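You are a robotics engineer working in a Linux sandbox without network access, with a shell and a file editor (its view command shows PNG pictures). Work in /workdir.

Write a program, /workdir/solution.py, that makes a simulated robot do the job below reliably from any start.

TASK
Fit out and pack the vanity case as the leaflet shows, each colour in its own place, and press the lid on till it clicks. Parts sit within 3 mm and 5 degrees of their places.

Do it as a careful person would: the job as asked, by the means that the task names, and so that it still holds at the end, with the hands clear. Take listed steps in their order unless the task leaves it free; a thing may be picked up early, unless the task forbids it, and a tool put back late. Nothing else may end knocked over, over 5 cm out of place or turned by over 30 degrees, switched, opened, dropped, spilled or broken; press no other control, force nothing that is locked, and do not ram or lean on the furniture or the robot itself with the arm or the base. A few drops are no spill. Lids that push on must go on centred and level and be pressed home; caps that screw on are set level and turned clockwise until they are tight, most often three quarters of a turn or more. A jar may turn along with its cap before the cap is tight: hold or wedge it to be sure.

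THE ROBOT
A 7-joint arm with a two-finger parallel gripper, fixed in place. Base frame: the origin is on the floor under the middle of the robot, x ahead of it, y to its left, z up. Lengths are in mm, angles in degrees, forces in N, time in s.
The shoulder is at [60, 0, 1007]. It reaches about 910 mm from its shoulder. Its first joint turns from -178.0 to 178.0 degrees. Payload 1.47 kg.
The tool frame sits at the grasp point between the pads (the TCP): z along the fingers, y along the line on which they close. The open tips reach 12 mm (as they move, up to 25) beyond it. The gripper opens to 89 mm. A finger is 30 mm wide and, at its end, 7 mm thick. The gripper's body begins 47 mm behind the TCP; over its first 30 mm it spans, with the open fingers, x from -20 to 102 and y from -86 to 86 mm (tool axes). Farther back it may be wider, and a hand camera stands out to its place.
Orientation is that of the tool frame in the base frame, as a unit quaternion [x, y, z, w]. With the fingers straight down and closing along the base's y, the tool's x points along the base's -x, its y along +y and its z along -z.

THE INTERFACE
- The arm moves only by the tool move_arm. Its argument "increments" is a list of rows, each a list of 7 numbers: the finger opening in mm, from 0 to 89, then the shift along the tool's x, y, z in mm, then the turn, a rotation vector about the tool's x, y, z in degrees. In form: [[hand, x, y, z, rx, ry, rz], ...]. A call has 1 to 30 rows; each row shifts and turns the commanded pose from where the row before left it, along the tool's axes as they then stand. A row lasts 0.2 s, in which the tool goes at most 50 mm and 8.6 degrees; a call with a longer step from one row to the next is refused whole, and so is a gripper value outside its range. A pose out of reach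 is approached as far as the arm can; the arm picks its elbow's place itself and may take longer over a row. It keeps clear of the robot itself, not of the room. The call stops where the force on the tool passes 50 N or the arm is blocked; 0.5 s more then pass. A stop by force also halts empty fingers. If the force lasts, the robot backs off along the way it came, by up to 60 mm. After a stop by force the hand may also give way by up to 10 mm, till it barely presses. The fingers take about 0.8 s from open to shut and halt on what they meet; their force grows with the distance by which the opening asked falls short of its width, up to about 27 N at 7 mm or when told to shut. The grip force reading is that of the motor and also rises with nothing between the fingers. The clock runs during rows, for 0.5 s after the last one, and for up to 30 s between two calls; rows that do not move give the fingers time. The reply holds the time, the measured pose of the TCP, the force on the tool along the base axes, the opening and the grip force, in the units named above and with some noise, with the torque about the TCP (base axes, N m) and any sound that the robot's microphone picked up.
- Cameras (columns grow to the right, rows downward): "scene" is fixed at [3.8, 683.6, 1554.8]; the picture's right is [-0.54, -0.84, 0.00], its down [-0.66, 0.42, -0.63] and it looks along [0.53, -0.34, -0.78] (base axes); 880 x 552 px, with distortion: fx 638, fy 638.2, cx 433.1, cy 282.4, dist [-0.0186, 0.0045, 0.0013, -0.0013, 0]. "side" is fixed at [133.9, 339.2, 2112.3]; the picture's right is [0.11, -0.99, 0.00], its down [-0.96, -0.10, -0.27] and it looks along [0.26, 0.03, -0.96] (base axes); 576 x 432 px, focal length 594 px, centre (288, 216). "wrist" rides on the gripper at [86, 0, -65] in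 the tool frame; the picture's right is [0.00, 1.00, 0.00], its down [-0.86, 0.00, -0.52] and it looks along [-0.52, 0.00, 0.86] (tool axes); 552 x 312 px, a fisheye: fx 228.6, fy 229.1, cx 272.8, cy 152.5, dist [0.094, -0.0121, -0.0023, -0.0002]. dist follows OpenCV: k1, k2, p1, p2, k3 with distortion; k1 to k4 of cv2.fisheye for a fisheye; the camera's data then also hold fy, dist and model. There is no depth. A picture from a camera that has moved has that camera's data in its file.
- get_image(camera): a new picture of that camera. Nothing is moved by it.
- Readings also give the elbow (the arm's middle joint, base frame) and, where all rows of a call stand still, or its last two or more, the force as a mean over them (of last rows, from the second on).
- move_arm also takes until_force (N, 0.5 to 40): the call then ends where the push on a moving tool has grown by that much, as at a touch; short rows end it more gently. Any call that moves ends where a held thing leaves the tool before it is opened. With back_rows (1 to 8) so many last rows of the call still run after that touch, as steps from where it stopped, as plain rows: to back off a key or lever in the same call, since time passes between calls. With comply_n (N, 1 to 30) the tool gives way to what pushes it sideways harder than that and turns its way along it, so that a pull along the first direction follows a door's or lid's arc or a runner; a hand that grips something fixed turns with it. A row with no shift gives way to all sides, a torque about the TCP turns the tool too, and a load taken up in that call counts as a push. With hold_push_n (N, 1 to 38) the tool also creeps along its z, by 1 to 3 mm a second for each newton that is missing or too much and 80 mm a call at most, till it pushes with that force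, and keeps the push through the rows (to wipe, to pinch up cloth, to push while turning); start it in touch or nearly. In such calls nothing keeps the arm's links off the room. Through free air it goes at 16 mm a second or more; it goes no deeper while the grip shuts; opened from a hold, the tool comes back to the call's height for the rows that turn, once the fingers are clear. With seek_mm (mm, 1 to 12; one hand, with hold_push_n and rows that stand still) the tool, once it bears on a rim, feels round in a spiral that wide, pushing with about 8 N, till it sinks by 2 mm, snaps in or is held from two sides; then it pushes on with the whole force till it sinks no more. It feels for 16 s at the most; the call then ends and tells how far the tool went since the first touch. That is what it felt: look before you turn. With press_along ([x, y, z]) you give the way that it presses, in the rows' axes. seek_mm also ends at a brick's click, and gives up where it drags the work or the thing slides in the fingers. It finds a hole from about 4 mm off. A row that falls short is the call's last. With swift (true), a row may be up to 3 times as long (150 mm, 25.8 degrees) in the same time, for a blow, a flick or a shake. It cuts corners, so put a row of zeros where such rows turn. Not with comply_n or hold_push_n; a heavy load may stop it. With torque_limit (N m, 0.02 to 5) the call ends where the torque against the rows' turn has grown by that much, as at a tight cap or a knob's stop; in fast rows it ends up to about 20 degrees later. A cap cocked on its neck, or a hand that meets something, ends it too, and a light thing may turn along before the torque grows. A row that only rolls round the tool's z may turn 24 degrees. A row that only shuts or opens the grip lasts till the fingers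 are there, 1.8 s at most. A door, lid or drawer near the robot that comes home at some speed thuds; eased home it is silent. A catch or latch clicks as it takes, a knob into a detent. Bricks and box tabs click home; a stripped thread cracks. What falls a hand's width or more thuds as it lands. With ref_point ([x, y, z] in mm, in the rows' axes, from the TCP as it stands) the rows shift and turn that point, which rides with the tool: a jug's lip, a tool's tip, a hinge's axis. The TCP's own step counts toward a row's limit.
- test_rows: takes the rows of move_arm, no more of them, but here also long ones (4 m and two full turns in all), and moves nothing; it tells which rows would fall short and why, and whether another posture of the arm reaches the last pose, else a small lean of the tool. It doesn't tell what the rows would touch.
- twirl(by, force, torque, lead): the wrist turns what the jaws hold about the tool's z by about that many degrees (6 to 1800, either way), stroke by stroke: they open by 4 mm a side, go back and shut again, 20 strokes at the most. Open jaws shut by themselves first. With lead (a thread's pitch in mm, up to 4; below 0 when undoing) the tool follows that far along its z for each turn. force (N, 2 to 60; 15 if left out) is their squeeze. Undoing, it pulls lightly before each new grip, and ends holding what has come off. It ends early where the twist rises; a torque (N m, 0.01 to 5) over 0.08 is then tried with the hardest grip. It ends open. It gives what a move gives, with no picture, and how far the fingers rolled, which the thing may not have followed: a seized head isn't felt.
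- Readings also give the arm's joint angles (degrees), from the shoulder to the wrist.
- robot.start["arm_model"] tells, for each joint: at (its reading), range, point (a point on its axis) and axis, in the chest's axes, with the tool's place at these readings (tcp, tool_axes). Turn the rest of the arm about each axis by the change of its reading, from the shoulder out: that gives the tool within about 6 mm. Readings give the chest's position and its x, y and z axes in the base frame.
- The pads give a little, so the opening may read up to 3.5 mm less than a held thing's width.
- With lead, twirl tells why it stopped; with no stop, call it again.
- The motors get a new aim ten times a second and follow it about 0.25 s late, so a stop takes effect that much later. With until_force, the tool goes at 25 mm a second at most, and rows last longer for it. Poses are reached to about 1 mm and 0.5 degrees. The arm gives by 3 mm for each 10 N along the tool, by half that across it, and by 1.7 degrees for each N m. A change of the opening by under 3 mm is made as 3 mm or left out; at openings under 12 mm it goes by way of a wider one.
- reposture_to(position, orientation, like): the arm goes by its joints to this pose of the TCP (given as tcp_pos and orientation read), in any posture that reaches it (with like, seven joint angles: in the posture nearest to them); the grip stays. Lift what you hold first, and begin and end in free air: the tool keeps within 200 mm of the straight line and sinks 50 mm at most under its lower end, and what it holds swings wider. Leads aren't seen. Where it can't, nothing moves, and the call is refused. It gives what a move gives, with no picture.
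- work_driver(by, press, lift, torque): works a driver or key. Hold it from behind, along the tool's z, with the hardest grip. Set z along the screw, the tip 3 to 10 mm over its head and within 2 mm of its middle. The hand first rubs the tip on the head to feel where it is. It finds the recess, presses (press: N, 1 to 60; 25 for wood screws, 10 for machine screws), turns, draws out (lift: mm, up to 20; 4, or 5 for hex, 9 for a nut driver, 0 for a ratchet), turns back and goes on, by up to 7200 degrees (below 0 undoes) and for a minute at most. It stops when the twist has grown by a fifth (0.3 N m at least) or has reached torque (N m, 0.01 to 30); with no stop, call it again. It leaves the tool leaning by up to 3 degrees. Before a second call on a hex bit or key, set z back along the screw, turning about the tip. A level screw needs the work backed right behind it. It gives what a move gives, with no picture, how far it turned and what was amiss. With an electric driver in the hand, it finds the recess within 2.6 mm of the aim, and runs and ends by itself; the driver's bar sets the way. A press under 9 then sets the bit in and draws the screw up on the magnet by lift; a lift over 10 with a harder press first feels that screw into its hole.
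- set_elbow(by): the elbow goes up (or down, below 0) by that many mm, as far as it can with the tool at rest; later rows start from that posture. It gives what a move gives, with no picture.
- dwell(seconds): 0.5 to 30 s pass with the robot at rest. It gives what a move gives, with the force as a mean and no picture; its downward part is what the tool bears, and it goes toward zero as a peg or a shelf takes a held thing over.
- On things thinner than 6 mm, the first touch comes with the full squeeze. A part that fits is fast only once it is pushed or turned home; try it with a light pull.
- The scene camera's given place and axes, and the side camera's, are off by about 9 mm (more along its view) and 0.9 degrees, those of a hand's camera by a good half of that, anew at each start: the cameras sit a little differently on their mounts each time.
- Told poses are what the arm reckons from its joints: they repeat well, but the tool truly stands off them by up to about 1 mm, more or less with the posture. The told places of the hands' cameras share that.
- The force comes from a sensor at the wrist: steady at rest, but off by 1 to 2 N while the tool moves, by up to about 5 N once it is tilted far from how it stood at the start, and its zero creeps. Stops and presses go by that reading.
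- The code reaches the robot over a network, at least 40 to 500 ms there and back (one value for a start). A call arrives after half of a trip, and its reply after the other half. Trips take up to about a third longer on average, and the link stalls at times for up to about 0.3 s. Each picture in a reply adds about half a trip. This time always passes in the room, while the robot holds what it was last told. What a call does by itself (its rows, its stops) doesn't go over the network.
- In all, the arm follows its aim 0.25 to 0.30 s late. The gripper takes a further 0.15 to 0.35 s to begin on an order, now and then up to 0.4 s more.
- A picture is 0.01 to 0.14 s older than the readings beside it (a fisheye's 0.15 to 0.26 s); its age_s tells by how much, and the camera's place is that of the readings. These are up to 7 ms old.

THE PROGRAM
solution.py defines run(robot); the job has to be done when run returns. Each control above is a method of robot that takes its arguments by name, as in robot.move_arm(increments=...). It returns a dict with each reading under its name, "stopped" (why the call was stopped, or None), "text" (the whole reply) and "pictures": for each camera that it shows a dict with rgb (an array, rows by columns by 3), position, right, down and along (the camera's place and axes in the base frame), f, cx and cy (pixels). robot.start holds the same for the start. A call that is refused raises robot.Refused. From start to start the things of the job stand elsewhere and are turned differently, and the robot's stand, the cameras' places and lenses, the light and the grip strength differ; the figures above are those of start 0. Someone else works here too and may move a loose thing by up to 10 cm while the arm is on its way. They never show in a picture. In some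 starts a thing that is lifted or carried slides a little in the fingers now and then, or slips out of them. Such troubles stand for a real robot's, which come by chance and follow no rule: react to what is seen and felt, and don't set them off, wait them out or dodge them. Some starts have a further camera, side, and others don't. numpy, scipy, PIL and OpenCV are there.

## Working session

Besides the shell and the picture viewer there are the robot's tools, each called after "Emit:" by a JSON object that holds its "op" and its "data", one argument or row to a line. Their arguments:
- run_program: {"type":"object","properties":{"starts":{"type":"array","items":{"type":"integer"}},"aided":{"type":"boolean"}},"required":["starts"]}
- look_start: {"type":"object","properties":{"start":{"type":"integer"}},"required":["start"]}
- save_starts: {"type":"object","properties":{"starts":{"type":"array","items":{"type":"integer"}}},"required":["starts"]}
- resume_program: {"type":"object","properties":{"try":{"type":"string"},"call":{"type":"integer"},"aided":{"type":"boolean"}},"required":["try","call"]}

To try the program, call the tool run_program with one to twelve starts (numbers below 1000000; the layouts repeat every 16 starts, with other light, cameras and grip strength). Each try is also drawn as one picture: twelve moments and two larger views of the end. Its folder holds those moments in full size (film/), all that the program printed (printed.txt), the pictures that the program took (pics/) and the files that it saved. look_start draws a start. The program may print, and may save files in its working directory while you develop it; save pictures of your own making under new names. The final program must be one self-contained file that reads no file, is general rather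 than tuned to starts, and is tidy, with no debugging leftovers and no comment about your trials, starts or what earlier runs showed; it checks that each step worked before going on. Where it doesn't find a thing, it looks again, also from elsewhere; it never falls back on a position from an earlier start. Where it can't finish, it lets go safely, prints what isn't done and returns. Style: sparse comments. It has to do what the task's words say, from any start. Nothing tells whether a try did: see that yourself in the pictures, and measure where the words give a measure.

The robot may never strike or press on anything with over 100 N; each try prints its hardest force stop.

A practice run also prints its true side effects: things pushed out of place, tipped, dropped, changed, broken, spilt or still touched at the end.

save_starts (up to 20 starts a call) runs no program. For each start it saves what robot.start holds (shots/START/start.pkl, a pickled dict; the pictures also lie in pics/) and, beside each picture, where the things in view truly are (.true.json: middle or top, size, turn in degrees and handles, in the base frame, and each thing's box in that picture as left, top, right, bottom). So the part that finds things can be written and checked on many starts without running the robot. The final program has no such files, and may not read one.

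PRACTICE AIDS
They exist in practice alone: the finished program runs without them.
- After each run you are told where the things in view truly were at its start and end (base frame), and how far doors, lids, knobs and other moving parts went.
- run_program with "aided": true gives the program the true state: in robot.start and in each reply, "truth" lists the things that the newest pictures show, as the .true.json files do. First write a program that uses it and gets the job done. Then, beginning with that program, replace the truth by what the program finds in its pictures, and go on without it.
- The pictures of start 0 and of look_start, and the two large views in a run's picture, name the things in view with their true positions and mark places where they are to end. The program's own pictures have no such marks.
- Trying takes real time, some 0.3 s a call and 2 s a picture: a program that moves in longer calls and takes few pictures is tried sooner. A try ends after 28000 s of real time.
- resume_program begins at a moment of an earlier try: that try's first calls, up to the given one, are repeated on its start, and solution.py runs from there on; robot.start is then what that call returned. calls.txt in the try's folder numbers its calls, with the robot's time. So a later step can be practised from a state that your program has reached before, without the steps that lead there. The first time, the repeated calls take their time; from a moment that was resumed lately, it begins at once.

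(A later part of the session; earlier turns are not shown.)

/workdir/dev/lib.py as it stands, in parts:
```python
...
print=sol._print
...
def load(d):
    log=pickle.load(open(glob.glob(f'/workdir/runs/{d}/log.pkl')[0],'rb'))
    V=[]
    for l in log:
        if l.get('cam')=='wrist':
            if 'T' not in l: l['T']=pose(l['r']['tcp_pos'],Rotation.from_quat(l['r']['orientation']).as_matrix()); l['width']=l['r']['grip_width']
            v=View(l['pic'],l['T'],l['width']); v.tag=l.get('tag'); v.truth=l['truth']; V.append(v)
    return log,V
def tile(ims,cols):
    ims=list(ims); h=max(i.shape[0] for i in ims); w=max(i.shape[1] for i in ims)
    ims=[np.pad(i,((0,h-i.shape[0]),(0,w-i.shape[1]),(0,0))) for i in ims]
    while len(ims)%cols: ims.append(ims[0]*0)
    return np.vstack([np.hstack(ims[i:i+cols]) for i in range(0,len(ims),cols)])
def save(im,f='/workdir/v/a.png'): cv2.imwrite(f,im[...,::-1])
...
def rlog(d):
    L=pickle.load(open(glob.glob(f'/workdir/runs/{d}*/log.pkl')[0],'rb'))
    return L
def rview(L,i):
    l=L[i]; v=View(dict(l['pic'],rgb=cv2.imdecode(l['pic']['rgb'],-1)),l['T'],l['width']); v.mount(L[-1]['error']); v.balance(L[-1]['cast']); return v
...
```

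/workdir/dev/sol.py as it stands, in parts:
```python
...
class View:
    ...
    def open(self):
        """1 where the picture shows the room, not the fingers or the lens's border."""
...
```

Emit:
{"op": "run_program", "data": {
  "starts": [48,51,52,54,55,56,57,58],
  "aided": true
}}

```text
start 48: the program ran to its end; ended at 322 s after 154 calls; force stops 0; side effects: none; picture: runs/015_start48/film.png
truly, at the start (base frame, mm): long divider middle [549.0, 336.0, 778.0], turned -45.0 degrees; short divider middle [465.0, 363.0, 778.0], turned -45.0 degrees; short divider middle [576.0, 253.0, 778.0], turned -45.0 degrees; red mini polish bottle middle [344.0, 457.0, 785.0], turned -35.0 degrees; purple mini polish bottle middle [301.0, 584.0, 785.0], turned 46.0 degrees; teal mini polish bottle middle [366.0, 559.0, 785.0], turned 15.0 degrees; green travel pot middle [465.0, 283.0, 782.0], turned -152.0 degrees; blue travel pot middle [235.0, 503.0, 782.0], turned 58.0 degrees; yellow travel pot middle [402.0, 337.0, 782.0], turned 87.0 degrees; lift-out tray middle [473.0, 617.0, 775.0], turned -45.0 degrees; black square lipstick middle [648.0, 131.0, 768.0], turned -47.0 degrees; orange square lipstick middle [688.0, 210.0, 768.0], turned 3.0 degrees; silver square lipstick middle [582.0, 109.0, 750.0], turned -61.0 degrees; bronzer compact middle [742.0, 56.0, 766.0], turned 39.0 degrees; vanity case lid middle [829.0, 261.0, 793.0], turned -45.0 degrees; vanity case work board middle [591.0, 379.0, 755.0], turned -45.0 degrees
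truly, at the end (base frame, mm): long divider middle [633.0, 420.0, 783.0], turned -45.0 degrees; short divider middle [608.0, 445.0, 783.0], turned 45.0 degrees; short divider middle [589.0, 271.0, 771.0], turned -45.0 degrees; red mini polish bottle middle [344.0, 457.0, 785.0], turned -35.0 degrees; purple mini polish bottle middle [301.0, 584.0, 785.0], turned 46.0 degrees; teal mini polish bottle middle [366.0, 559.0, 785.0], turned 15.0 degrees; green travel pot middle [465.0, 283.0, 782.0], turned -152.0 degrees; blue travel pot middle [235.0, 503.0, 782.0], turned 58.0 degrees; yellow travel pot middle [402.0, 337.0, 782.0], turned 87.0 degrees; lift-out tray middle [473.0, 617.0, 775.0], turned -45.0 degrees; black square lipstick middle [648.0, 131.0, 768.0], turned -47.0 degrees; orange square lipstick middle [718.0, 166.0, 768.0], turned -44.0 degrees; silver square lipstick middle [582.0, 109.0, 750.0], turned -61.0 degrees; bronzer compact middle [742.0, 56.0, 766.0], turned 39.0 degrees; vanity case lid middle [829.0, 261.0, 793.0], turned -45.0 degrees; vanity case work board middle [591.0, 379.0, 755.0], turned -45.0 degrees
right short divider: the arm stopped: stopped in row 7: the held thing left the tool; the commanded pose is now the measured one
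right short divider: there is no way to grip it
right short divider: there is no way to grip it
right short divider: there is no way to grip it
right short divider: there is no way to grip it
right short divider: there is no way to grip it
right short divider: there is no way to grip it
right short divider: there is no way to grip it
right short divider: there is no way to grip it
right short divider: there is no way to grip it
Stopped: the right short divider could not be put in its place
Not done: right short divider, red bottle, purple bottle, teal bottle, green pot, blue pot, yellow pot, tray, silver lipstick, orange lipstick, black lipstick, compact, lid

start 51: the program ran to its end; ended at 936 s after 493 calls; force stops 0; side effects: none; picture: runs/015_start51/film.png
truly, at the start (base frame, mm): long divider middle [513.0, 231.0, 778.0], turned -45.0 degrees; short divider middle [430.0, 257.0, 778.0], turned -45.0 degrees; short divider middle [540.0, 147.0, 778.0], turned -45.0 degrees; red mini polish bottle middle [380.0, 262.0, 785.0], turned 143.0 degrees; purple mini polish bottle middle [330.0, 347.0, 785.0], turned 34.0 degrees; teal mini polish bottle middle [284.0, 474.0, 785.0], turned -45.0 degrees; green travel pot middle [345.0, 451.0, 782.0], turned 62.0 degrees; blue travel pot middle [175.0, 473.0, 760.0], turned -132.0 degrees; yellow travel pot middle [284.0, 313.0, 782.0], turned -67.0 degrees; lift-out tray middle [438.0, 511.0, 775.0], turned -45.0 degrees; black square lipstick middle [684.0, -75.0, 768.0], turned 168.0 degrees; orange square lipstick middle [541.0, 59.0, 768.0], turned -127.0 degrees; silver square lipstick middle [409.0, 192.0, 768.0], turned -73.0 degrees; bronzer compact middle [773.0, -42.0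, 761.0], turned -56.0 degrees; vanity case lid middle [794.0, 155.0, 793.0], turned -45.0 degrees; vanity case middle [598.0, 315.0, 793.0], turned -45.0 degrees
truly, at the end (base frame, mm): long divider middle [598.0, 314.0, 783.0], turned -45.0 degrees; short divider middle [573.0, 339.0, 783.0], turned 45.0 degrees; short divider middle [623.0, 289.0, 783.0], turned 45.0 degrees; red mini polish bottle middle [573.0, 388.0, 790.0], turned 171.0 degrees; purple mini polish bottle middle [623.0, 338.0, 790.0], turned -30.0 degrees; teal mini polish bottle middle [672.0, 289.0, 790.0], turned -42.0 degrees; green travel pot middle [524.0, 340.0, 787.0], turned 161.0 degrees; blue travel pot middle [573.0, 289.0, 787.0], turned 152.0 degrees; yellow travel pot middle [623.0, 240.0, 787.0], turned -113.0 degrees; lift-out tray middle [598.0, 314.0, 837.0], turned -45.0 degrees; black square lipstick middle [589.0, 380.0, 834.0], turned -45.0 degrees; orange square lipstick middle [559.0, 349.0, 834.0], turned -44.0 degrees; silver square lipstick middle [529.0, 317.0, 834.0], turned -45.0 degrees; bronzer compact middle [637.0, 273.0, 832.0], turned -96.0 degrees; vanity case lid middle [598.0, 315.0, 863.0], turned -45.0 degrees; vanity case middle [598.0, 315.0, 793.0], turned -45.0 degrees
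red bottle: the arm stopped: stopped in row 7: the held thing left the tool; the commanded pose is now the measured one
compact: there is no way to grip it
compact: there is no way to grip it
The case is packed and its lid has clicked home.

start 52: the program ran to its end; ended at 1199 s after 677 calls; force stops 0; side effects: none; picture: runs/015_start52/film.png
truly, at the start (base frame, mm): long divider middle [513.0, 301.0, 778.0], turned -45.0 degrees; short divider middle [430.0, 328.0, 778.0], turned -45.0 degrees; short divider middle [540.0, 218.0, 778.0], turned -45.0 degrees; red mini polish bottle middle [345.0, 522.0, 785.0], turned -73.0 degrees; purple mini polish bottle middle [421.0, 443.0, 785.0], turned -101.0 degrees; teal mini polish bottle middle [280.0, 569.0, 785.0], turned -89.0 degrees; green travel pot middle [298.0, 365.0, 782.0], turned 165.0 degrees; blue travel pot middle [168.0, 537.0, 759.0], turned -137.0 degrees; yellow travel pot middle [280.0, 443.0, 782.0], turned -45.0 degrees; lift-out tray middle [438.0, 582.0, 775.0], turned -45.0 degrees; black square lipstick middle [442.0, 272.0, 768.0], turned -47.0 degrees; orange square lipstick middle [519.0, 146.0, 768.0], turned -172.0 degrees; silver square lipstick middle [713.0, 154.0, 768.0], turned 140.0 degrees; bronzer compact middle [651.0, -13.0, 760.0], turned 176.0 degrees; vanity case lid middle [794.0, 226.0, 793.0], turned -45.0 degrees; vanity case work board middle [556.0, 344.0, 755.0], turned -45.0 degrees
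truly, at the end (base frame, mm): long divider middle [598.0, 388.0, 783.0], turned -45.0 degrees; short divider middle [574.0, 413.0, 783.0], turned 45.0 degrees; short divider middle [623.0, 363.0, 783.0], turned 45.0 degrees; red mini polish bottle middle [574.0, 462.0, 790.0], turned -62.0 degrees; purple mini polish bottle middle [622.0, 413.0, 790.0], turned -154.0 degrees; teal mini polish bottle middle [673.0, 363.0, 790.0], turned -101.0 degrees; green travel pot middle [525.0, 413.0, 787.0], turned 158.0 degrees; blue travel pot middle [573.0, 363.0, 787.0], turned 112.0 degrees; yellow travel pot middle [301.0, 458.0, 782.0], turned -37.0 degrees; lift-out tray middle [438.0, 582.0, 775.0], turned -45.0 degrees; black square lipstick middle [442.0, 272.0, 768.0], turned -47.0 degrees; orange square lipstick middle [519.0, 146.0, 768.0], turned -172.0 degrees; silver square lipstick middle [713.0, 154.0, 768.0], turned 140.0 degrees; bronzer compact middle [683.0, 48.0, 766.0], turned -137.0 degrees; vanity case lid middle [794.0, 226.0, 793.0], turned -45.0 degrees; vanity case work board middle [556.0, 344.0, 755.0], turned -45.0 degrees
Stopped: the yellow pot could not be put in its place
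Not done: yellow pot, tray, silver lipstick, orange lipstick, black lipstick, compact, lid

start 54: the program ran to its end; ended at 310 s after 131 calls; force stops 0; side effects: none; picture: runs/015_start54/film.png
truly, at the start (base frame, mm): long divider middle [372.0, 230.0, 778.0], turned -45.0 degrees; short divider middle [289.0, 257.0, 778.0], turned -45.0 degrees; short divider middle [399.0, 147.0, 778.0], turned -45.0 degrees; red mini polish bottle middle [20.0, 407.0, 767.0], turned -92.0 degrees; purple mini polish bottle middle [100.0, 373.0, 785.0], turned -167.0 degrees; teal mini polish bottle middle [186.0, 415.0, 785.0], turned 164.0 degrees; green travel pot middle [219.0, 264.0, 782.0], turned -46.0 degrees; blue travel pot middle [44.0, 483.0, 759.0], turned -136.0 degrees; yellow travel pot middle [296.0, 172.0, 782.0], turned -18.0 degrees; lift-out tray middle [296.0, 511.0, 775.0], turned -45.0 degrees; black square lipstick middle [356.0, 106.0, 768.0], turned -145.0 degrees; orange square lipstick middle [548.0, 52.0, 768.0], turned 65.0 degrees; silver square lipstick middle [541.0, -134.0, 750.0], turned 136.0 degrees; bronzer compact middle [597.0, -9.0, 766.0], turned -160.0 degrees; vanity case lid middle [752.0, 123.0, 789.0], turned -133.0 degrees; vanity case middle [457.0, 315.0, 793.0], turned -45.0 degrees
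truly, at the end (base frame, mm): long divider middle [456.0, 315.0, 783.0], turned -45.0 degrees; short divider middle [431.0, 339.0, 783.0], turned -135.0 degrees; short divider middle [420.0, 183.0, 767.0], turned -42.0 degrees; red mini polish bottle middle [20.0, 407.0, 767.0], turned -92.0 degrees; purple mini polish bottle middle [100.0, 373.0, 785.0], turned -167.0 degrees; teal mini polish bottle middle [186.0, 415.0, 785.0], turned 164.0 degrees; green travel pot middle [219.0, 264.0, 782.0], turned -46.0 degrees; blue travel pot middle [44.0, 483.0, 759.0], turned -136.0 degrees; yellow travel pot middle [296.0, 172.0, 782.0], turned -18.0 degrees; lift-out tray middle [296.0, 511.0, 775.0], turned -45.0 degrees; black square lipstick middle [356.0, 106.0, 768.0], turned -145.0 degrees; orange square lipstick middle [548.0, 51.0, 768.0], turned 65.0 degrees; silver square lipstick middle [541.0, -134.0, 750.0], turned 136.0 degrees; bronzer compact middle [597.0, -9.0, 766.0], turned -160.0 degrees; vanity case lid middle [752.0, 123.0, 789.0], turned -133.0 degrees; vanity case work board middle [414.0, 273.0, 755.0], turned -45.0 degrees
right short divider: the arm stopped: stopped in row 11: the held thing left the tool; the commanded pose is now the measured one
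right short divider: there is no way to grip it
right short divider: there is no way to grip it
right short divider: there is no way to grip it
right short divider: there is no way to grip it
right short divider: there is no way to grip it
right short divider: there is no way to grip it
right short divider: there is no way to grip it
right short divider: there is no way to grip it
right short divider: there is no way to grip it
Stopped: the right short divider could not be put in its place
Not done: right short divider, red bottle, purple bottle, teal bottle, green pot, blue pot, yellow pot, tray, silver lipstick, orange lipstick, black lipstick, compact, lid

start 55: the program ran to its end; ended at 931 s after 460 calls; force stops 0; side effects: none; picture: runs/015_start55/film.png
truly, at the start (base frame, mm): long divider middle [549.0, 195.0, 778.0], turned -45.0 degrees; short divider middle [465.0, 222.0, 778.0], turned -45.0 degrees; short divider middle [576.0, 112.0, 778.0], turned -45.0 degrees; red mini polish bottle middle [431.0, 135.0, 767.0], turned 121.0 degrees; purple mini polish bottle middle [354.0, 368.0, 785.0], turned 134.0 degrees; teal mini polish bottle middle [313.0, 472.0, 785.0], turned -85.0 degrees; green travel pot middle [452.0, 293.0, 782.0], turned 134.0 degrees; blue travel pot middle [197.0, 415.0, 760.0], turned -133.0 degrees; yellow travel pot middle [366.0, 286.0, 782.0], turned -69.0 degrees; lift-out tray middle [473.0, 476.0, 775.0], turned -45.0 degrees; black square lipstick middle [624.0, -80.0, 750.0], turned 135.0 degrees; orange square lipstick middle [738.0, -147.0, 764.0], turned -40.0 degrees; silver square lipstick middle [727.0, 44.0, 768.0], turned 110.0 degrees; bronzer compact middle [781.0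, -86.0, 766.0], turned -13.0 degrees; vanity case lid middle [829.0, 120.0, 793.0], turned -45.0 degrees
truly, at the end (base frame, mm): long divider middle [634.0, 279.0, 783.0], turned -45.0 degrees; short divider middle [609.0, 304.0, 783.0], turned 45.0 degrees; short divider middle [658.0, 254.0, 783.0], turned 45.0 degrees; red mini polish bottle middle [607.0, 353.0, 790.0], turned 167.0 degrees; purple mini polish bottle middle [656.0, 304.0, 790.0], turned 148.0 degrees; teal mini polish bottle middle [706.0, 254.0, 790.0], turned -172.0 degrees; green travel pot middle [558.0, 303.0, 787.0], turned 103.0 degrees; blue travel pot middle [607.0, 254.0, 787.0], turned 86.0 degrees; yellow travel pot middle [659.0, 204.0, 787.0], turned -36.0 degrees; lift-out tray middle [633.0, 278.0, 837.0], turned -45.0 degrees; black square lipstick middle [625.0, 344.0, 834.0], turned -45.0 degrees; orange square lipstick middle [595.0, 313.0, 834.0], turned -45.0 degrees; silver square lipstick middle [563.0, 283.0, 834.0], turned -45.0 degrees; bronzer compact middle [672.0, 237.0, 832.0], turned -63.0 degrees; vanity case lid middle [633.0, 279.0, 863.0], turned -45.0 degrees; vanity case middle [633.0, 279.0, 793.0], turned -45.0 degrees
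The case is packed and its lid has clicked home.

start 56: the program ran to its end; ended at 1008 s after 538 calls; force stops 0; side effects: none; picture: runs/015_start56/film.png
truly, at the start (base frame, mm): long divider middle [549.0, 266.0, 778.0], turned -45.0 degrees; short divider middle [465.0, 293.0, 778.0], turned -45.0 degrees; short divider middle [576.0, 182.0, 778.0], turned -45.0 degrees; red mini polish bottle middle [378.0, 495.0, 785.0], turned 165.0 degrees; purple mini polish bottle middle [586.0, 544.0, 785.0], turned -76.0 degrees; teal mini polish bottle middle [391.0, 309.0, 785.0], turned -150.0 degrees; green travel pot middle [365.0, 358.0, 782.0], turned -45.0 degrees; blue travel pot middle [189.0, 481.0, 759.0], turned -137.0 degrees; yellow travel pot middle [300.0, 515.0, 782.0], turned 106.0 degrees; lift-out tray middle [427.0, 595.0, 775.0], turned 136.0 degrees; black square lipstick middle [800.0, 69.0, 768.0], turned 127.0 degrees; orange square lipstick middle [748.0, -2.0, 768.0], turned -53.0 degrees; silver square lipstick middle [733.0, 199.0, 768.0], turned 7.0 degrees; bronzer compact middle [634.0, 32.0, 766.0], turned 96.0 degrees; vanity case lid middle [899.0, 176.0, 790.0], turned 42.0 degrees; vanity case work board middle [591.0, 308.0, 755.0], turned -45.0 degrees
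truly, at the end (base frame, mm): long divider middle [634.0, 350.0, 783.0], turned -45.0 degrees; short divider middle [609.0, 374.0, 783.0], turned 45.0 degrees; short divider middle [658.0, 324.0, 783.0], turned 45.0 degrees; red mini polish bottle middle [608.0, 423.0, 790.0], turned -178.0 degrees; purple mini polish bottle middle [658.0, 374.0, 790.0], turned -142.0 degrees; teal mini polish bottle middle [709.0, 324.0, 790.0], turned -108.0 degrees; green travel pot middle [561.0, 374.0, 787.0], turned -169.0 degrees; blue travel pot middle [609.0, 324.0, 787.0], turned -61.0 degrees; yellow travel pot middle [659.0, 274.0, 787.0], turned 67.0 degrees; lift-out tray middle [634.0, 350.0, 837.0], turned -45.0 degrees; black square lipstick middle [631.0, 418.0, 834.0], turned -45.0 degrees; orange square lipstick middle [599.0, 387.0, 834.0], turned -45.0 degrees; silver square lipstick middle [567.0, 354.0, 834.0], turned -45.0 degrees; bronzer compact middle [675.0, 311.0, 832.0], turned 95.0 degrees; vanity case lid middle [900.0, 176.0, 790.0], turned 42.0 degrees; vanity case middle [634.0, 350.0, 793.0], turned -45.0 degrees
black lipstick: the fingers did not close on it as planned
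lid: there is no way to grip it
lid: there is no way to grip it
lid: there is no way to grip it
lid: there is no way to grip it
lid: there is no way to grip it
lid: there is no way to grip it
lid: there is no way to grip it
lid: there is no way to grip it
lid: there is no way to grip it
lid: there is no way to grip it
Stopped: the lid could not be put in its place
Not done: lid

start 57: the program ran to its end; ended at 978 s after 499 calls; force stops 0; side effects: none; picture: runs/015_start57/film.png
truly, at the start (base frame, mm): long divider middle [549.0, 195.0, 778.0], turned -45.0 degrees; short divider middle [465.0, 222.0, 778.0], turned -45.0 degrees; short divider middle [576.0, 112.0, 778.0], turned -45.0 degrees; red mini polish bottle middle [413.0, 218.0, 785.0], turned 64.0 degrees; purple mini polish bottle middle [477.0, 132.0, 785.0], turned -135.0 degrees; teal mini polish bottle middle [297.0, 296.0, 785.0], turned -176.0 degrees; green travel pot middle [256.0, 482.0, 759.0], turned -134.0 degrees; blue travel pot middle [189.0, 417.0, 759.0], turned 46.0 degrees; yellow travel pot middle [406.0, 346.0, 782.0], turned 10.0 degrees; lift-out tray middle [473.0, 476.0, 775.0], turned -45.0 degrees; black square lipstick middle [614.0, -12.0, 768.0], turned 49.0 degrees; orange square lipstick middle [675.0, -133.0, 750.0], turned -42.0 degrees; silver square lipstick middle [720.0, 44.0, 768.0], turned 134.0 degrees; bronzer compact middle [533.0, 65.0, 766.0], turned -10.0 degrees; vanity case lid middle [829.0, 120.0, 793.0], turned -45.0 degrees
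truly, at the end (base frame, mm): long divider middle [633.0, 280.0, 783.0], turned -45.0 degrees; short divider middle [608.0, 305.0, 783.0], turned 45.0 degrees; short divider middle [657.0, 255.0, 783.0], turned 45.0 degrees; red mini polish bottle middle [608.0, 354.0, 790.0], turned 99.0 degrees; purple mini polish bottle middle [657.0, 304.0, 790.0], turned -146.0 degrees; teal mini polish bottle middle [707.0, 255.0, 790.0], turned -159.0 degrees; green travel pot middle [559.0, 303.0, 787.0], turned 99.0 degrees; blue travel pot middle [608.0, 255.0, 787.0], turned -44.0 degrees; yellow travel pot middle [658.0, 206.0, 787.0], turned 6.0 degrees; lift-out tray middle [632.0, 280.0, 837.0], turned -45.0 degrees; black square lipstick middle [628.0, 346.0, 834.0], turned -45.0 degrees; orange square lipstick middle [595.0, 316.0, 834.0], turned -46.0 degrees; silver square lipstick middle [564.0, 285.0, 834.0], turned -45.0 degrees; bronzer compact middle [670.0, 239.0, 832.0], turned -66.0 degrees; vanity case lid middle [632.0, 280.0, 863.0], turned -45.0 degrees; vanity case middle [632.0, 280.0, 793.0], turned -45.0 degrees
long divider: it has slid in the fingers
The case is packed and its lid has clicked home.

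start 58: the program ran to its end; ended at 1002 s after 478 calls; force stops 0; side effects: none; picture: runs/015_start58/film.png
truly, at the start (base frame, mm): long divider middle [549.0, 266.0, 778.0], turned -45.0 degrees; short divider middle [465.0, 293.0, 778.0], turned -45.0 degrees; short divider middle [576.0, 182.0, 778.0], turned -45.0 degrees; red mini polish bottle middle [527.0, 514.0, 785.0], turned 31.0 degrees; purple mini polish bottle middle [383.0, 296.0, 785.0], turned -176.0 degrees; teal mini polish bottle middle [319.0, 510.0, 785.0], turned -45.0 degrees; green travel pot middle [371.0, 376.0, 782.0], turned -1.0 degrees; blue travel pot middle [478.0, 468.0, 782.0], turned 99.0 degrees; yellow travel pot middle [271.0, 391.0, 782.0], turned -64.0 degrees; lift-out tray middle [432.0, 613.0, 775.0], turned -138.0 degrees; black square lipstick middle [681.0, 163.0, 768.0], turned 127.0 degrees; orange square lipstick middle [717.0, -50.0, 768.0], turned -66.0 degrees; silver square lipstick middle [548.0, 64.0, 750.0], turned 133.0 degrees; bronzer compact middle [670.0, 36.0, 766.0], turned -132.0 degrees; vanity case lid middle [829.0, 190.0, 793.0], turned -45.0 degrees; vanity case work board middle [591.0, 308.0, 755.0], turned -45.0 degrees
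truly, at the end (base frame, mm): long divider middle [633.0, 349.0, 783.0], turned -45.0 degrees; short divider middle [609.0, 373.0, 783.0], turned 45.0 degrees; short divider middle [658.0, 324.0, 783.0], turned 45.0 degrees; red mini polish bottle middle [609.0, 422.0, 790.0], turned 12.0 degrees; purple mini polish bottle middle [659.0, 372.0, 790.0], turned 142.0 degrees; teal mini polish bottle middle [708.0, 324.0, 790.0], turned -13.0 degrees; green travel pot middle [560.0, 375.0, 787.0], turned -26.0 degrees; blue travel pot middle [610.0, 324.0, 787.0], turned 124.0 degrees; yellow travel pot middle [659.0, 275.0, 787.0], turned -20.0 degrees; lift-out tray middle [634.0, 349.0, 837.0], turned -45.0 degrees; black square lipstick middle [626.0, 413.0, 834.0], turned -45.0 degrees; orange square lipstick middle [596.0, 384.0, 834.0], turned -45.0 degrees; silver square lipstick middle [564.0, 353.0, 834.0], turned -44.0 degrees; bronzer compact middle [673.0, 309.0, 832.0], turned -95.0 degrees; vanity case lid middle [634.0, 349.0, 863.0], turned -45.0 degrees; vanity case middle [634.0, 349.0, 793.0], turned -45.0 degrees
orange lipstick: there is no way to grip it
The case is packed and its lid has clicked home.
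```

```bash
cd /workdir; export OMP_NUM_THREADS=1; for s in 48 54; do echo == $s; awk '/recheck right short/{f=1} f' runs/015_start$s/notes.txt | grep -v " plan " | head -9 | cut -c1-200; done; cat > dev/t21.py <<'EOF'
from lib import *
ims=[]
for d,ids in (('015_start48',(-1,-2)),('015_start54',(-1,-2))):
    L=rlog(d)
    for i in ids:
        v=rview(L,i); ims.append(cv2.resize(v.rgb.astype(np.uint8),None,fx=1.4,fy=1.4))
    print([ (t['name'],t['centre'],t.get('tilt'),t['yaw'],((np.array(t['centre'])-L[-1]['bench'][:3,3])@L[-1]['bench'][:3,:3]).round()) for t in L[-1]['truth'] if 'short' in t['name']])
save(tile(ims,2))
EOF
cd dev; python3 t21.py
```

```text
== 48
 194.9 p19  recheck right short divider 1.70 0.85 96 0.36 err [-1.1 -1.2 -0.7] yaw 0 tilt 0
 201.9 p19  take right short divider 2.90 [-0.15 -0.04 -0.02] [1.  0.8 0. ]
 204.4 p19  REPLY stopped in row 7: the held thing left the tool; the commanded pose is now the measured one None 0.00 [558.5 268.3 878.5] False
 207.4 p19  PRINT right short divider: the arm stopped: stopped in row 7: the held thing left the tool; the commanded pose is now the measured one
 221.2 p21  locate right short divider [-3.64  0.62  1.9 ] err [-1.3 -0.6 -0.1] yaw -180 tilt 105
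 221.2 p21  PRINT right short divider: there is no way to grip it
 229.9 p23  locate orange lipstick [1.17] err [-0.8 -0.8  0.6] yaw 1 tilt 0
 234.9 p24  recheck orange lipstick 1.51 0.80 156 0.66 err [-0.6 -0.3  0.6] yaw 0 tilt 0
 242.0 p24  take orange lipstick 19.90 [-0.26 -0.2  -0.01] [ 0.   0.  -0.1]
== 54
 213.9 p19  recheck right short divider 1.67 0.79 96 0.71 err [-1.4 -1.4 -0.1] yaw -0 tilt 0
 221.9 p19  take right short divider 2.70 [-0.46 -0.13 -0.11] [0.6 0.2 0.4]
 227.7 p19  REPLY stopped in row 11: the held thing left the tool; the commanded pose is now the measured one None 0.00 [422.3 217.9 897.9] False
 231.9 p19  PRINT right short divider: the arm stopped: stopped in row 11: the held thing left the tool; the commanded pose is now the measured one
 246.1 p21  locate right short divider [-1.95  0.45  2.01] err [-1.4 -1.6  0.3] yaw 180 tilt 90
 246.1 p21  PRINT right short divider: there is no way to grip it
 255.3 p23  locate right short divider [2.05 0.33] err [-1.2 -1.7 -0.6] yaw 180 tilt 90
 255.3 p23  PRINT right short divider: there is no way to grip it
 262.4 p25  locate right short divider [2.04 0.33] err [-1.3 -1.7 -0.9] yaw 180 tilt 90
[('short divider', [608.0, 445.0, 783.0], 0, 45.0, array([-34.,  -0.,  26.])), ('short divider', [589.0, 271.0, 771.0], 105, -45.0, array([  75., -137.,   14.]))]
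[('short divider', [431.0, 339.0, 783.0], 0, -135.0, array([-34.,  -0.,  26.])), ('short divider', [420.0, 183.0, 767.0], 90, -42.0, array([  68., -118.,   10.]))]
```

View /workdir/v/a.png

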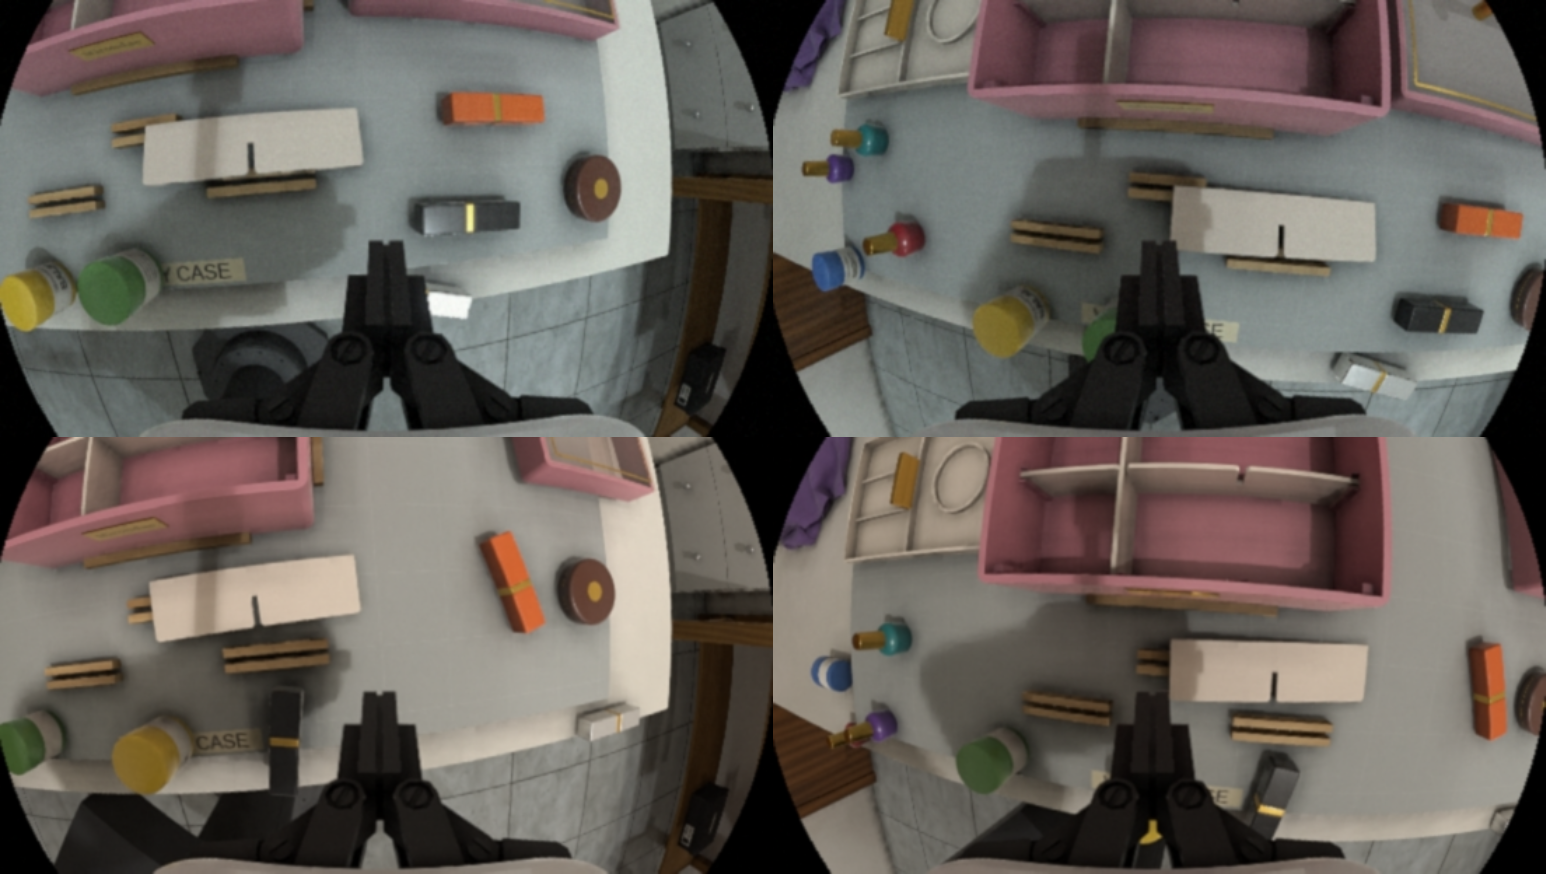

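```bash
cd /workdir && echo 52; awk '/blue pot: in place/{f=1} f' runs/015_start52/notes.txt | grep -v " case " | head -32 | cut -c1-170; echo 56; awk '/compact: in place/{f=1} f' runs/015_start56/notes.txt | sed -n 6,22p | cut -c1-170; echo 51;  awk '/black lipstick: in place/{f=1} f' runs/015_start51/notes.txt | head -22 | cut -c1-170; echo 58; grep -B6 -A12 "no way" runs/015_start58/notes.txt | cut -c1-170
```

```text
52
 633.3 p58  PRINT blue pot: in place
 633.3 p58  plan 2.82 (0.40 0.01 2.42 58 44)
 633.3 p58  refused True
 633.3 p58  plan 2.82 (0.40 0.01 2.42 58 44)
 633.3 p58  refused True
 633.3 p58  plan 2.82 (0.40 0.01 2.42 58 44)
 633.3 p58  refused False
 633.3 p58  plan 2.90 (0.40 0.01 2.50 58 44)
 633.3 p58  refused False
 633.3 p58  plan 3.66 (0.40 0.01 3.25 58 44)
 633.3 p58  refused False
 633.3 p58  plan 8.12 (1.50 0.88 5.74 58 44)
 633.3 p58  refused True
 633.3 p58  plan 8.17 (1.50 0.93 5.74 58 44)
 633.3 p58  refused True
 633.3 p58  plan 8.24 (1.50 1.00 5.74 58 44)
 633.3 p58  refused False
 633.3 p58  plan 9.91 (5 0.86 4.05 58 44)
 633.3 p58  refused False
 633.3 p58  plan 16 None
 633.3 p58  plan 0.09 (0 0.01 0.09 58 49)
 648.9 p59  recheck yellow pot 1.13 0.59 171 0.47 err [-0.7  0.3  0.1] yaw -12 tilt 0
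 656.3 p59  take yellow pot 39.60 [ 0.74 -0.11 -0.06] [-0.5 -0.1  0.4]
 656.3 p60  in hand 1.00 1.00 0.42 203 [ 0.38 -0.04 -0.23] [ 0.   -0.06 -0.  ] 39.60 err [ 0.   0.5 -0.1] yaw 106 tilt 0
 664.5 p61  in hand 1.27 1.27 0.61 210 [-0.12 -0.06  0.11] [-0.12 -0.65  0.  ] 39.60 err [ 0.9 -0.1 -0.4] yaw 106 tilt 2
 672.1 p61  feel 4 False 4.13 [-0.28 -0.42 -0.3 ] [ 0.06 -0.04  0.  ]
 675.9 p61  feel -1 True 0.93 [-0.21 -0.35  0.5 ] [ 0.04 -0.01  0.  ]
 687.7 p63  locate yellow pot [1.21] err [-0.6  0.6  0.3] yaw 105 tilt 0
 687.7 p63  plan 2.82 (0.40 0.00 2.42 58 44)
 687.7 p63  refused False
 687.7 p63  plan 2.90 (0.40 0.00 2.50 58 44)
 687.7 p63  refused False
56
 949.2 p107 audit compact 1.28 2.67 [0.78 1.48 0.84]
 955.5 p109 case 0.76 438 [ 1.34  1.54 -0.  ] -0.41
 955.5 p109 inspect compact 0.51 1.19 249 [1.54 1.89 0.21] [2.37 1.7 ] err [1.5 1.  1.2] yaw -140 tilt 0
 955.5 p109 PRINT compact: in place
 955.5 p109 plan 16 None
 955.5 p109 plan inf None
 955.5 p109 PRINT lid: there is no way to grip it
 961.2 p111 locate lid [1.4] err [ 1.6 -0.4  0.8] yaw 180 tilt 7
 961.2 p111 plan 16 None
 961.2 p111 plan inf None
 961.2 p111 PRINT lid: there is no way to grip it
 966.6 p113 locate lid [1.39] err [ 1.7 -0.3  0.4] yaw 180 tilt 7
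 966.6 p113 plan 16 None
 966.6 p113 plan inf None
 966.6 p113 PRINT lid: there is no way to grip it
 972.0 p115 locate lid [1.39] err [ 1.6 -0.2  1. ] yaw 180 tilt 7
 972.0 p115 plan 16 None
51
 761.5 p86  PRINT black lipstick: in place
 761.5 p86  plan 16 None
 761.5 p86  plan inf None
 761.5 p86  PRINT compact: there is no way to grip it
 768.0 p88  locate compact [1.53] err [ 0.3  0.1 -0.1] yaw -111 tilt 32
 768.0 p88  plan 16 None
 768.0 p88  plan inf None
 768.0 p88  PRINT compact: there is no way to grip it
 773.2 p90  locate compact [1.55] err [ 0.4  0.  -0.7] yaw -112 tilt 32
 773.2 p90  plan 16 None
 773.2 p90  plan 6.04 (0 4.31 1.73 74 65)
 776.9 p91  recheck compact 1.45 0.61 96 0.47 err [ 0.   0.1 -0.7] yaw -111 tilt 32
 784.6 p91  take compact 55.90 [-0.01 -0.08  0.84] [ 0.8 -0.7  0.4]
 784.6 p92  in hand 0.79 0.79 0.25 152 [ 0.55  0.04 -0.12] [-0.01  0.04 -0.  ] 55.90 err [-0.9 -0.9 -0.4] yaw 60 tilt 31
 795.2 p93  in hand 1.25 1.25 0.53 173 [-1.61  0.08  0.98] [-0.07  3.87 -0.01] 55.90 err [ 0.2 -1.5 -1.3] yaw 53 tilt 3
 802.1 p93  feel 4 False 3.87 [ 0.71  0.28 -0.2 ] [-0.05  0.11  0.08]
 805.5 p93  feel -1 True 1.37 [0.71 0.28 0.7 ] [-0.09  0.15  0.1 ]
 816.1 p95  locate compact [1.3] err [ 0.8 -0.   0.8] yaw 53 tilt 0
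 816.1 p95  plan 0.64 (0 0.05 0.59 74 65)
 819.8 p96  recheck compact 0.81 0.39 125 1.73 err [ 1.4 -1.7  0.8] yaw 53 tilt 0
 827.3 p96  take compact 55.60 [ 0.1  -0.06  0.26] [ 0.3 -1.2  0.5]
 827.3 p97  in hand 0.85 0.85 0.28 187 [-0.97  0.03 -0.32] [-0.   -0.01 -0.  ] 55.60 err [ 1.  -0.7 -0.1] yaw 68 tilt 1
58
 692.1 p69  feel -1 True 3.02 [-0.21 -0.07  1.2 ] [-0.01 -0.08  0.  ]
 704.8 p71  case 0.83 425 [ 2.57  0.15 -0.  ] -0.26
 704.8 p71  inspect silver lipstick 0.48 0.98 311 [-0.58 -1.01  0.08] [1.17 1.  ] err [ 0.4 -1.   0.3] yaw 0 tilt 90
 704.8 p71  PRINT silver lipstick: in place
 704.8 p71  plan 16 None
 704.8 p71  plan inf None
 704.8 p71  PRINT orange lipstick: there is no way to grip it
 713.6 p73  locate black lipstick [0.63 1.17 0.76] err [-0.3 -1.3  0.3] yaw 0 tilt 0
 713.6 p73  plan 1.27 (0.30 0.00 0.97 38 29)
 721.0 p74  recheck black lipstick 1.44 0.80 126 0.12 err [-0.2 -1.3  0.3] yaw 0 tilt 0
 729.0 p74  take black lipstick 20.20 [ 0.21 -0.55  0.33] [-0.4  0.   0.3]
 729.0 p75  in hand 0.92 0.92 0.44 107 [0.95 0.   0.41] [-0.   -0.17  0.  ] 20.20 err [-0.2 -0.1  0.7] yaw 0 tilt 0
 745.4 p76  in hand 1.37 1.37 0.78 106 [ 0.35 -0.15 -0.97] [-0.02  0.47 -0.15] 20.20 err [ 0.1 -0.4  1.6] yaw -0 tilt 0
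 753.2 p76  feel 4 False 2.98 [-0.28 -0.28  0.3 ] [ 0.04 -0.04 -0.01]
 756.5 p76  feel -1 True 0.38 [-0.42 -0.28  0.6 ] [ 0.03 -0.04  0.  ]
 770.6 p78  locate orange lipstick [1.34] err [ 0.1 -1.   2.3] yaw -0 tilt 0
 770.6 p78  plan 0.41 (0.30 0.01 0.10 38 29)
 776.6 p79  recheck orange lipstick 1.53 0.82 132 0.62 err [ 0.4 -1.5  2.3] yaw -0 tilt 0
 784.5 p79  take orange lipstick 20.20 [ 0.14  0.04 -0.27] [-0.5 -0.1  0.7]
```

```bash
cd /workdir && grep -n -m3 test_rows runs/015_start52/calls.txt | cut -c1-300; awk '/ 633\.3|633 s/' runs/015_start52/calls.txt | cut -c1-250 | head -5; sed -n 300,304p runs/015_start52/calls.txt | cut -c1-200; grep -c refused runs/01[45]*/notes.txt; python3 - <<'EOF'
import pickle
st=pickle.load(open('/workdir/shots/4/start.pkl','rb'))
m=st['arm_model']
for k,v in m.items(): print(k,v)
EOF
```

```text
23:23 73.5 s test_rows
24:24 73.7 s test_rows
41:41 113.5 s test_rows
300 633.3 s move_arm
300 633.3 s move_arm
301 633.5 s get_image
302 634.7 s test_rows
303 635.4 s test_rows
304 636.3 s test_rows
runs/014_start49/notes.txt:0
runs/014_start50/notes.txt:0
runs/014_start53/notes.txt:0
runs/015_start48/notes.txt:0
runs/015_start51/notes.txt:0
runs/015_start52/notes.txt:99
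runs/015_start54/notes.txt:0
runs/015_start55/notes.txt:0
runs/015_start56/notes.txt:0
runs/015_start57/notes.txt:0
runs/015_start58/notes.txt:0
at [67.33, -24.73, -0.26, 116.98, -0.19, 87.78, -113.05]
range [[-175.0, 175.0], [-116.0, 118.0], [-175.0, 175.0], [-3.0, 181.0], [-175.0, 175.0], [-95.0, 178.0], [-175.0, 175.0]]
point [[60.0, 0.0, 0.0], [60.0, 0.0, 0.0], [12.8, -113.1, 266.1], [31.4, -69.2, 288.1], [165.9, 248.8, 352.1], [165.9, 248.8, 352.1], [195.6, 318.7, 255.0]]
axis [[0.0, 0.0, 1.0], [-0.9227, 0.3854, 0.0], [-0.1612, -0.3859, 0.9083], [-0.9211, 0.3893, 0.0019], [0.3889, 0.9204, -0.0394], [-0.9212, 0.3892, -0.0014], [0.001, -0.0012, -1.0]]
slides [False, False, False, False, False, False, False]
tcp [195.7, 318.5, 105.2]
tool_axes [[-1.0, -0.0025, -0.001], [-0.0025, 1.0, -0.0012], [0.001, -0.0012, -1.0]]
```

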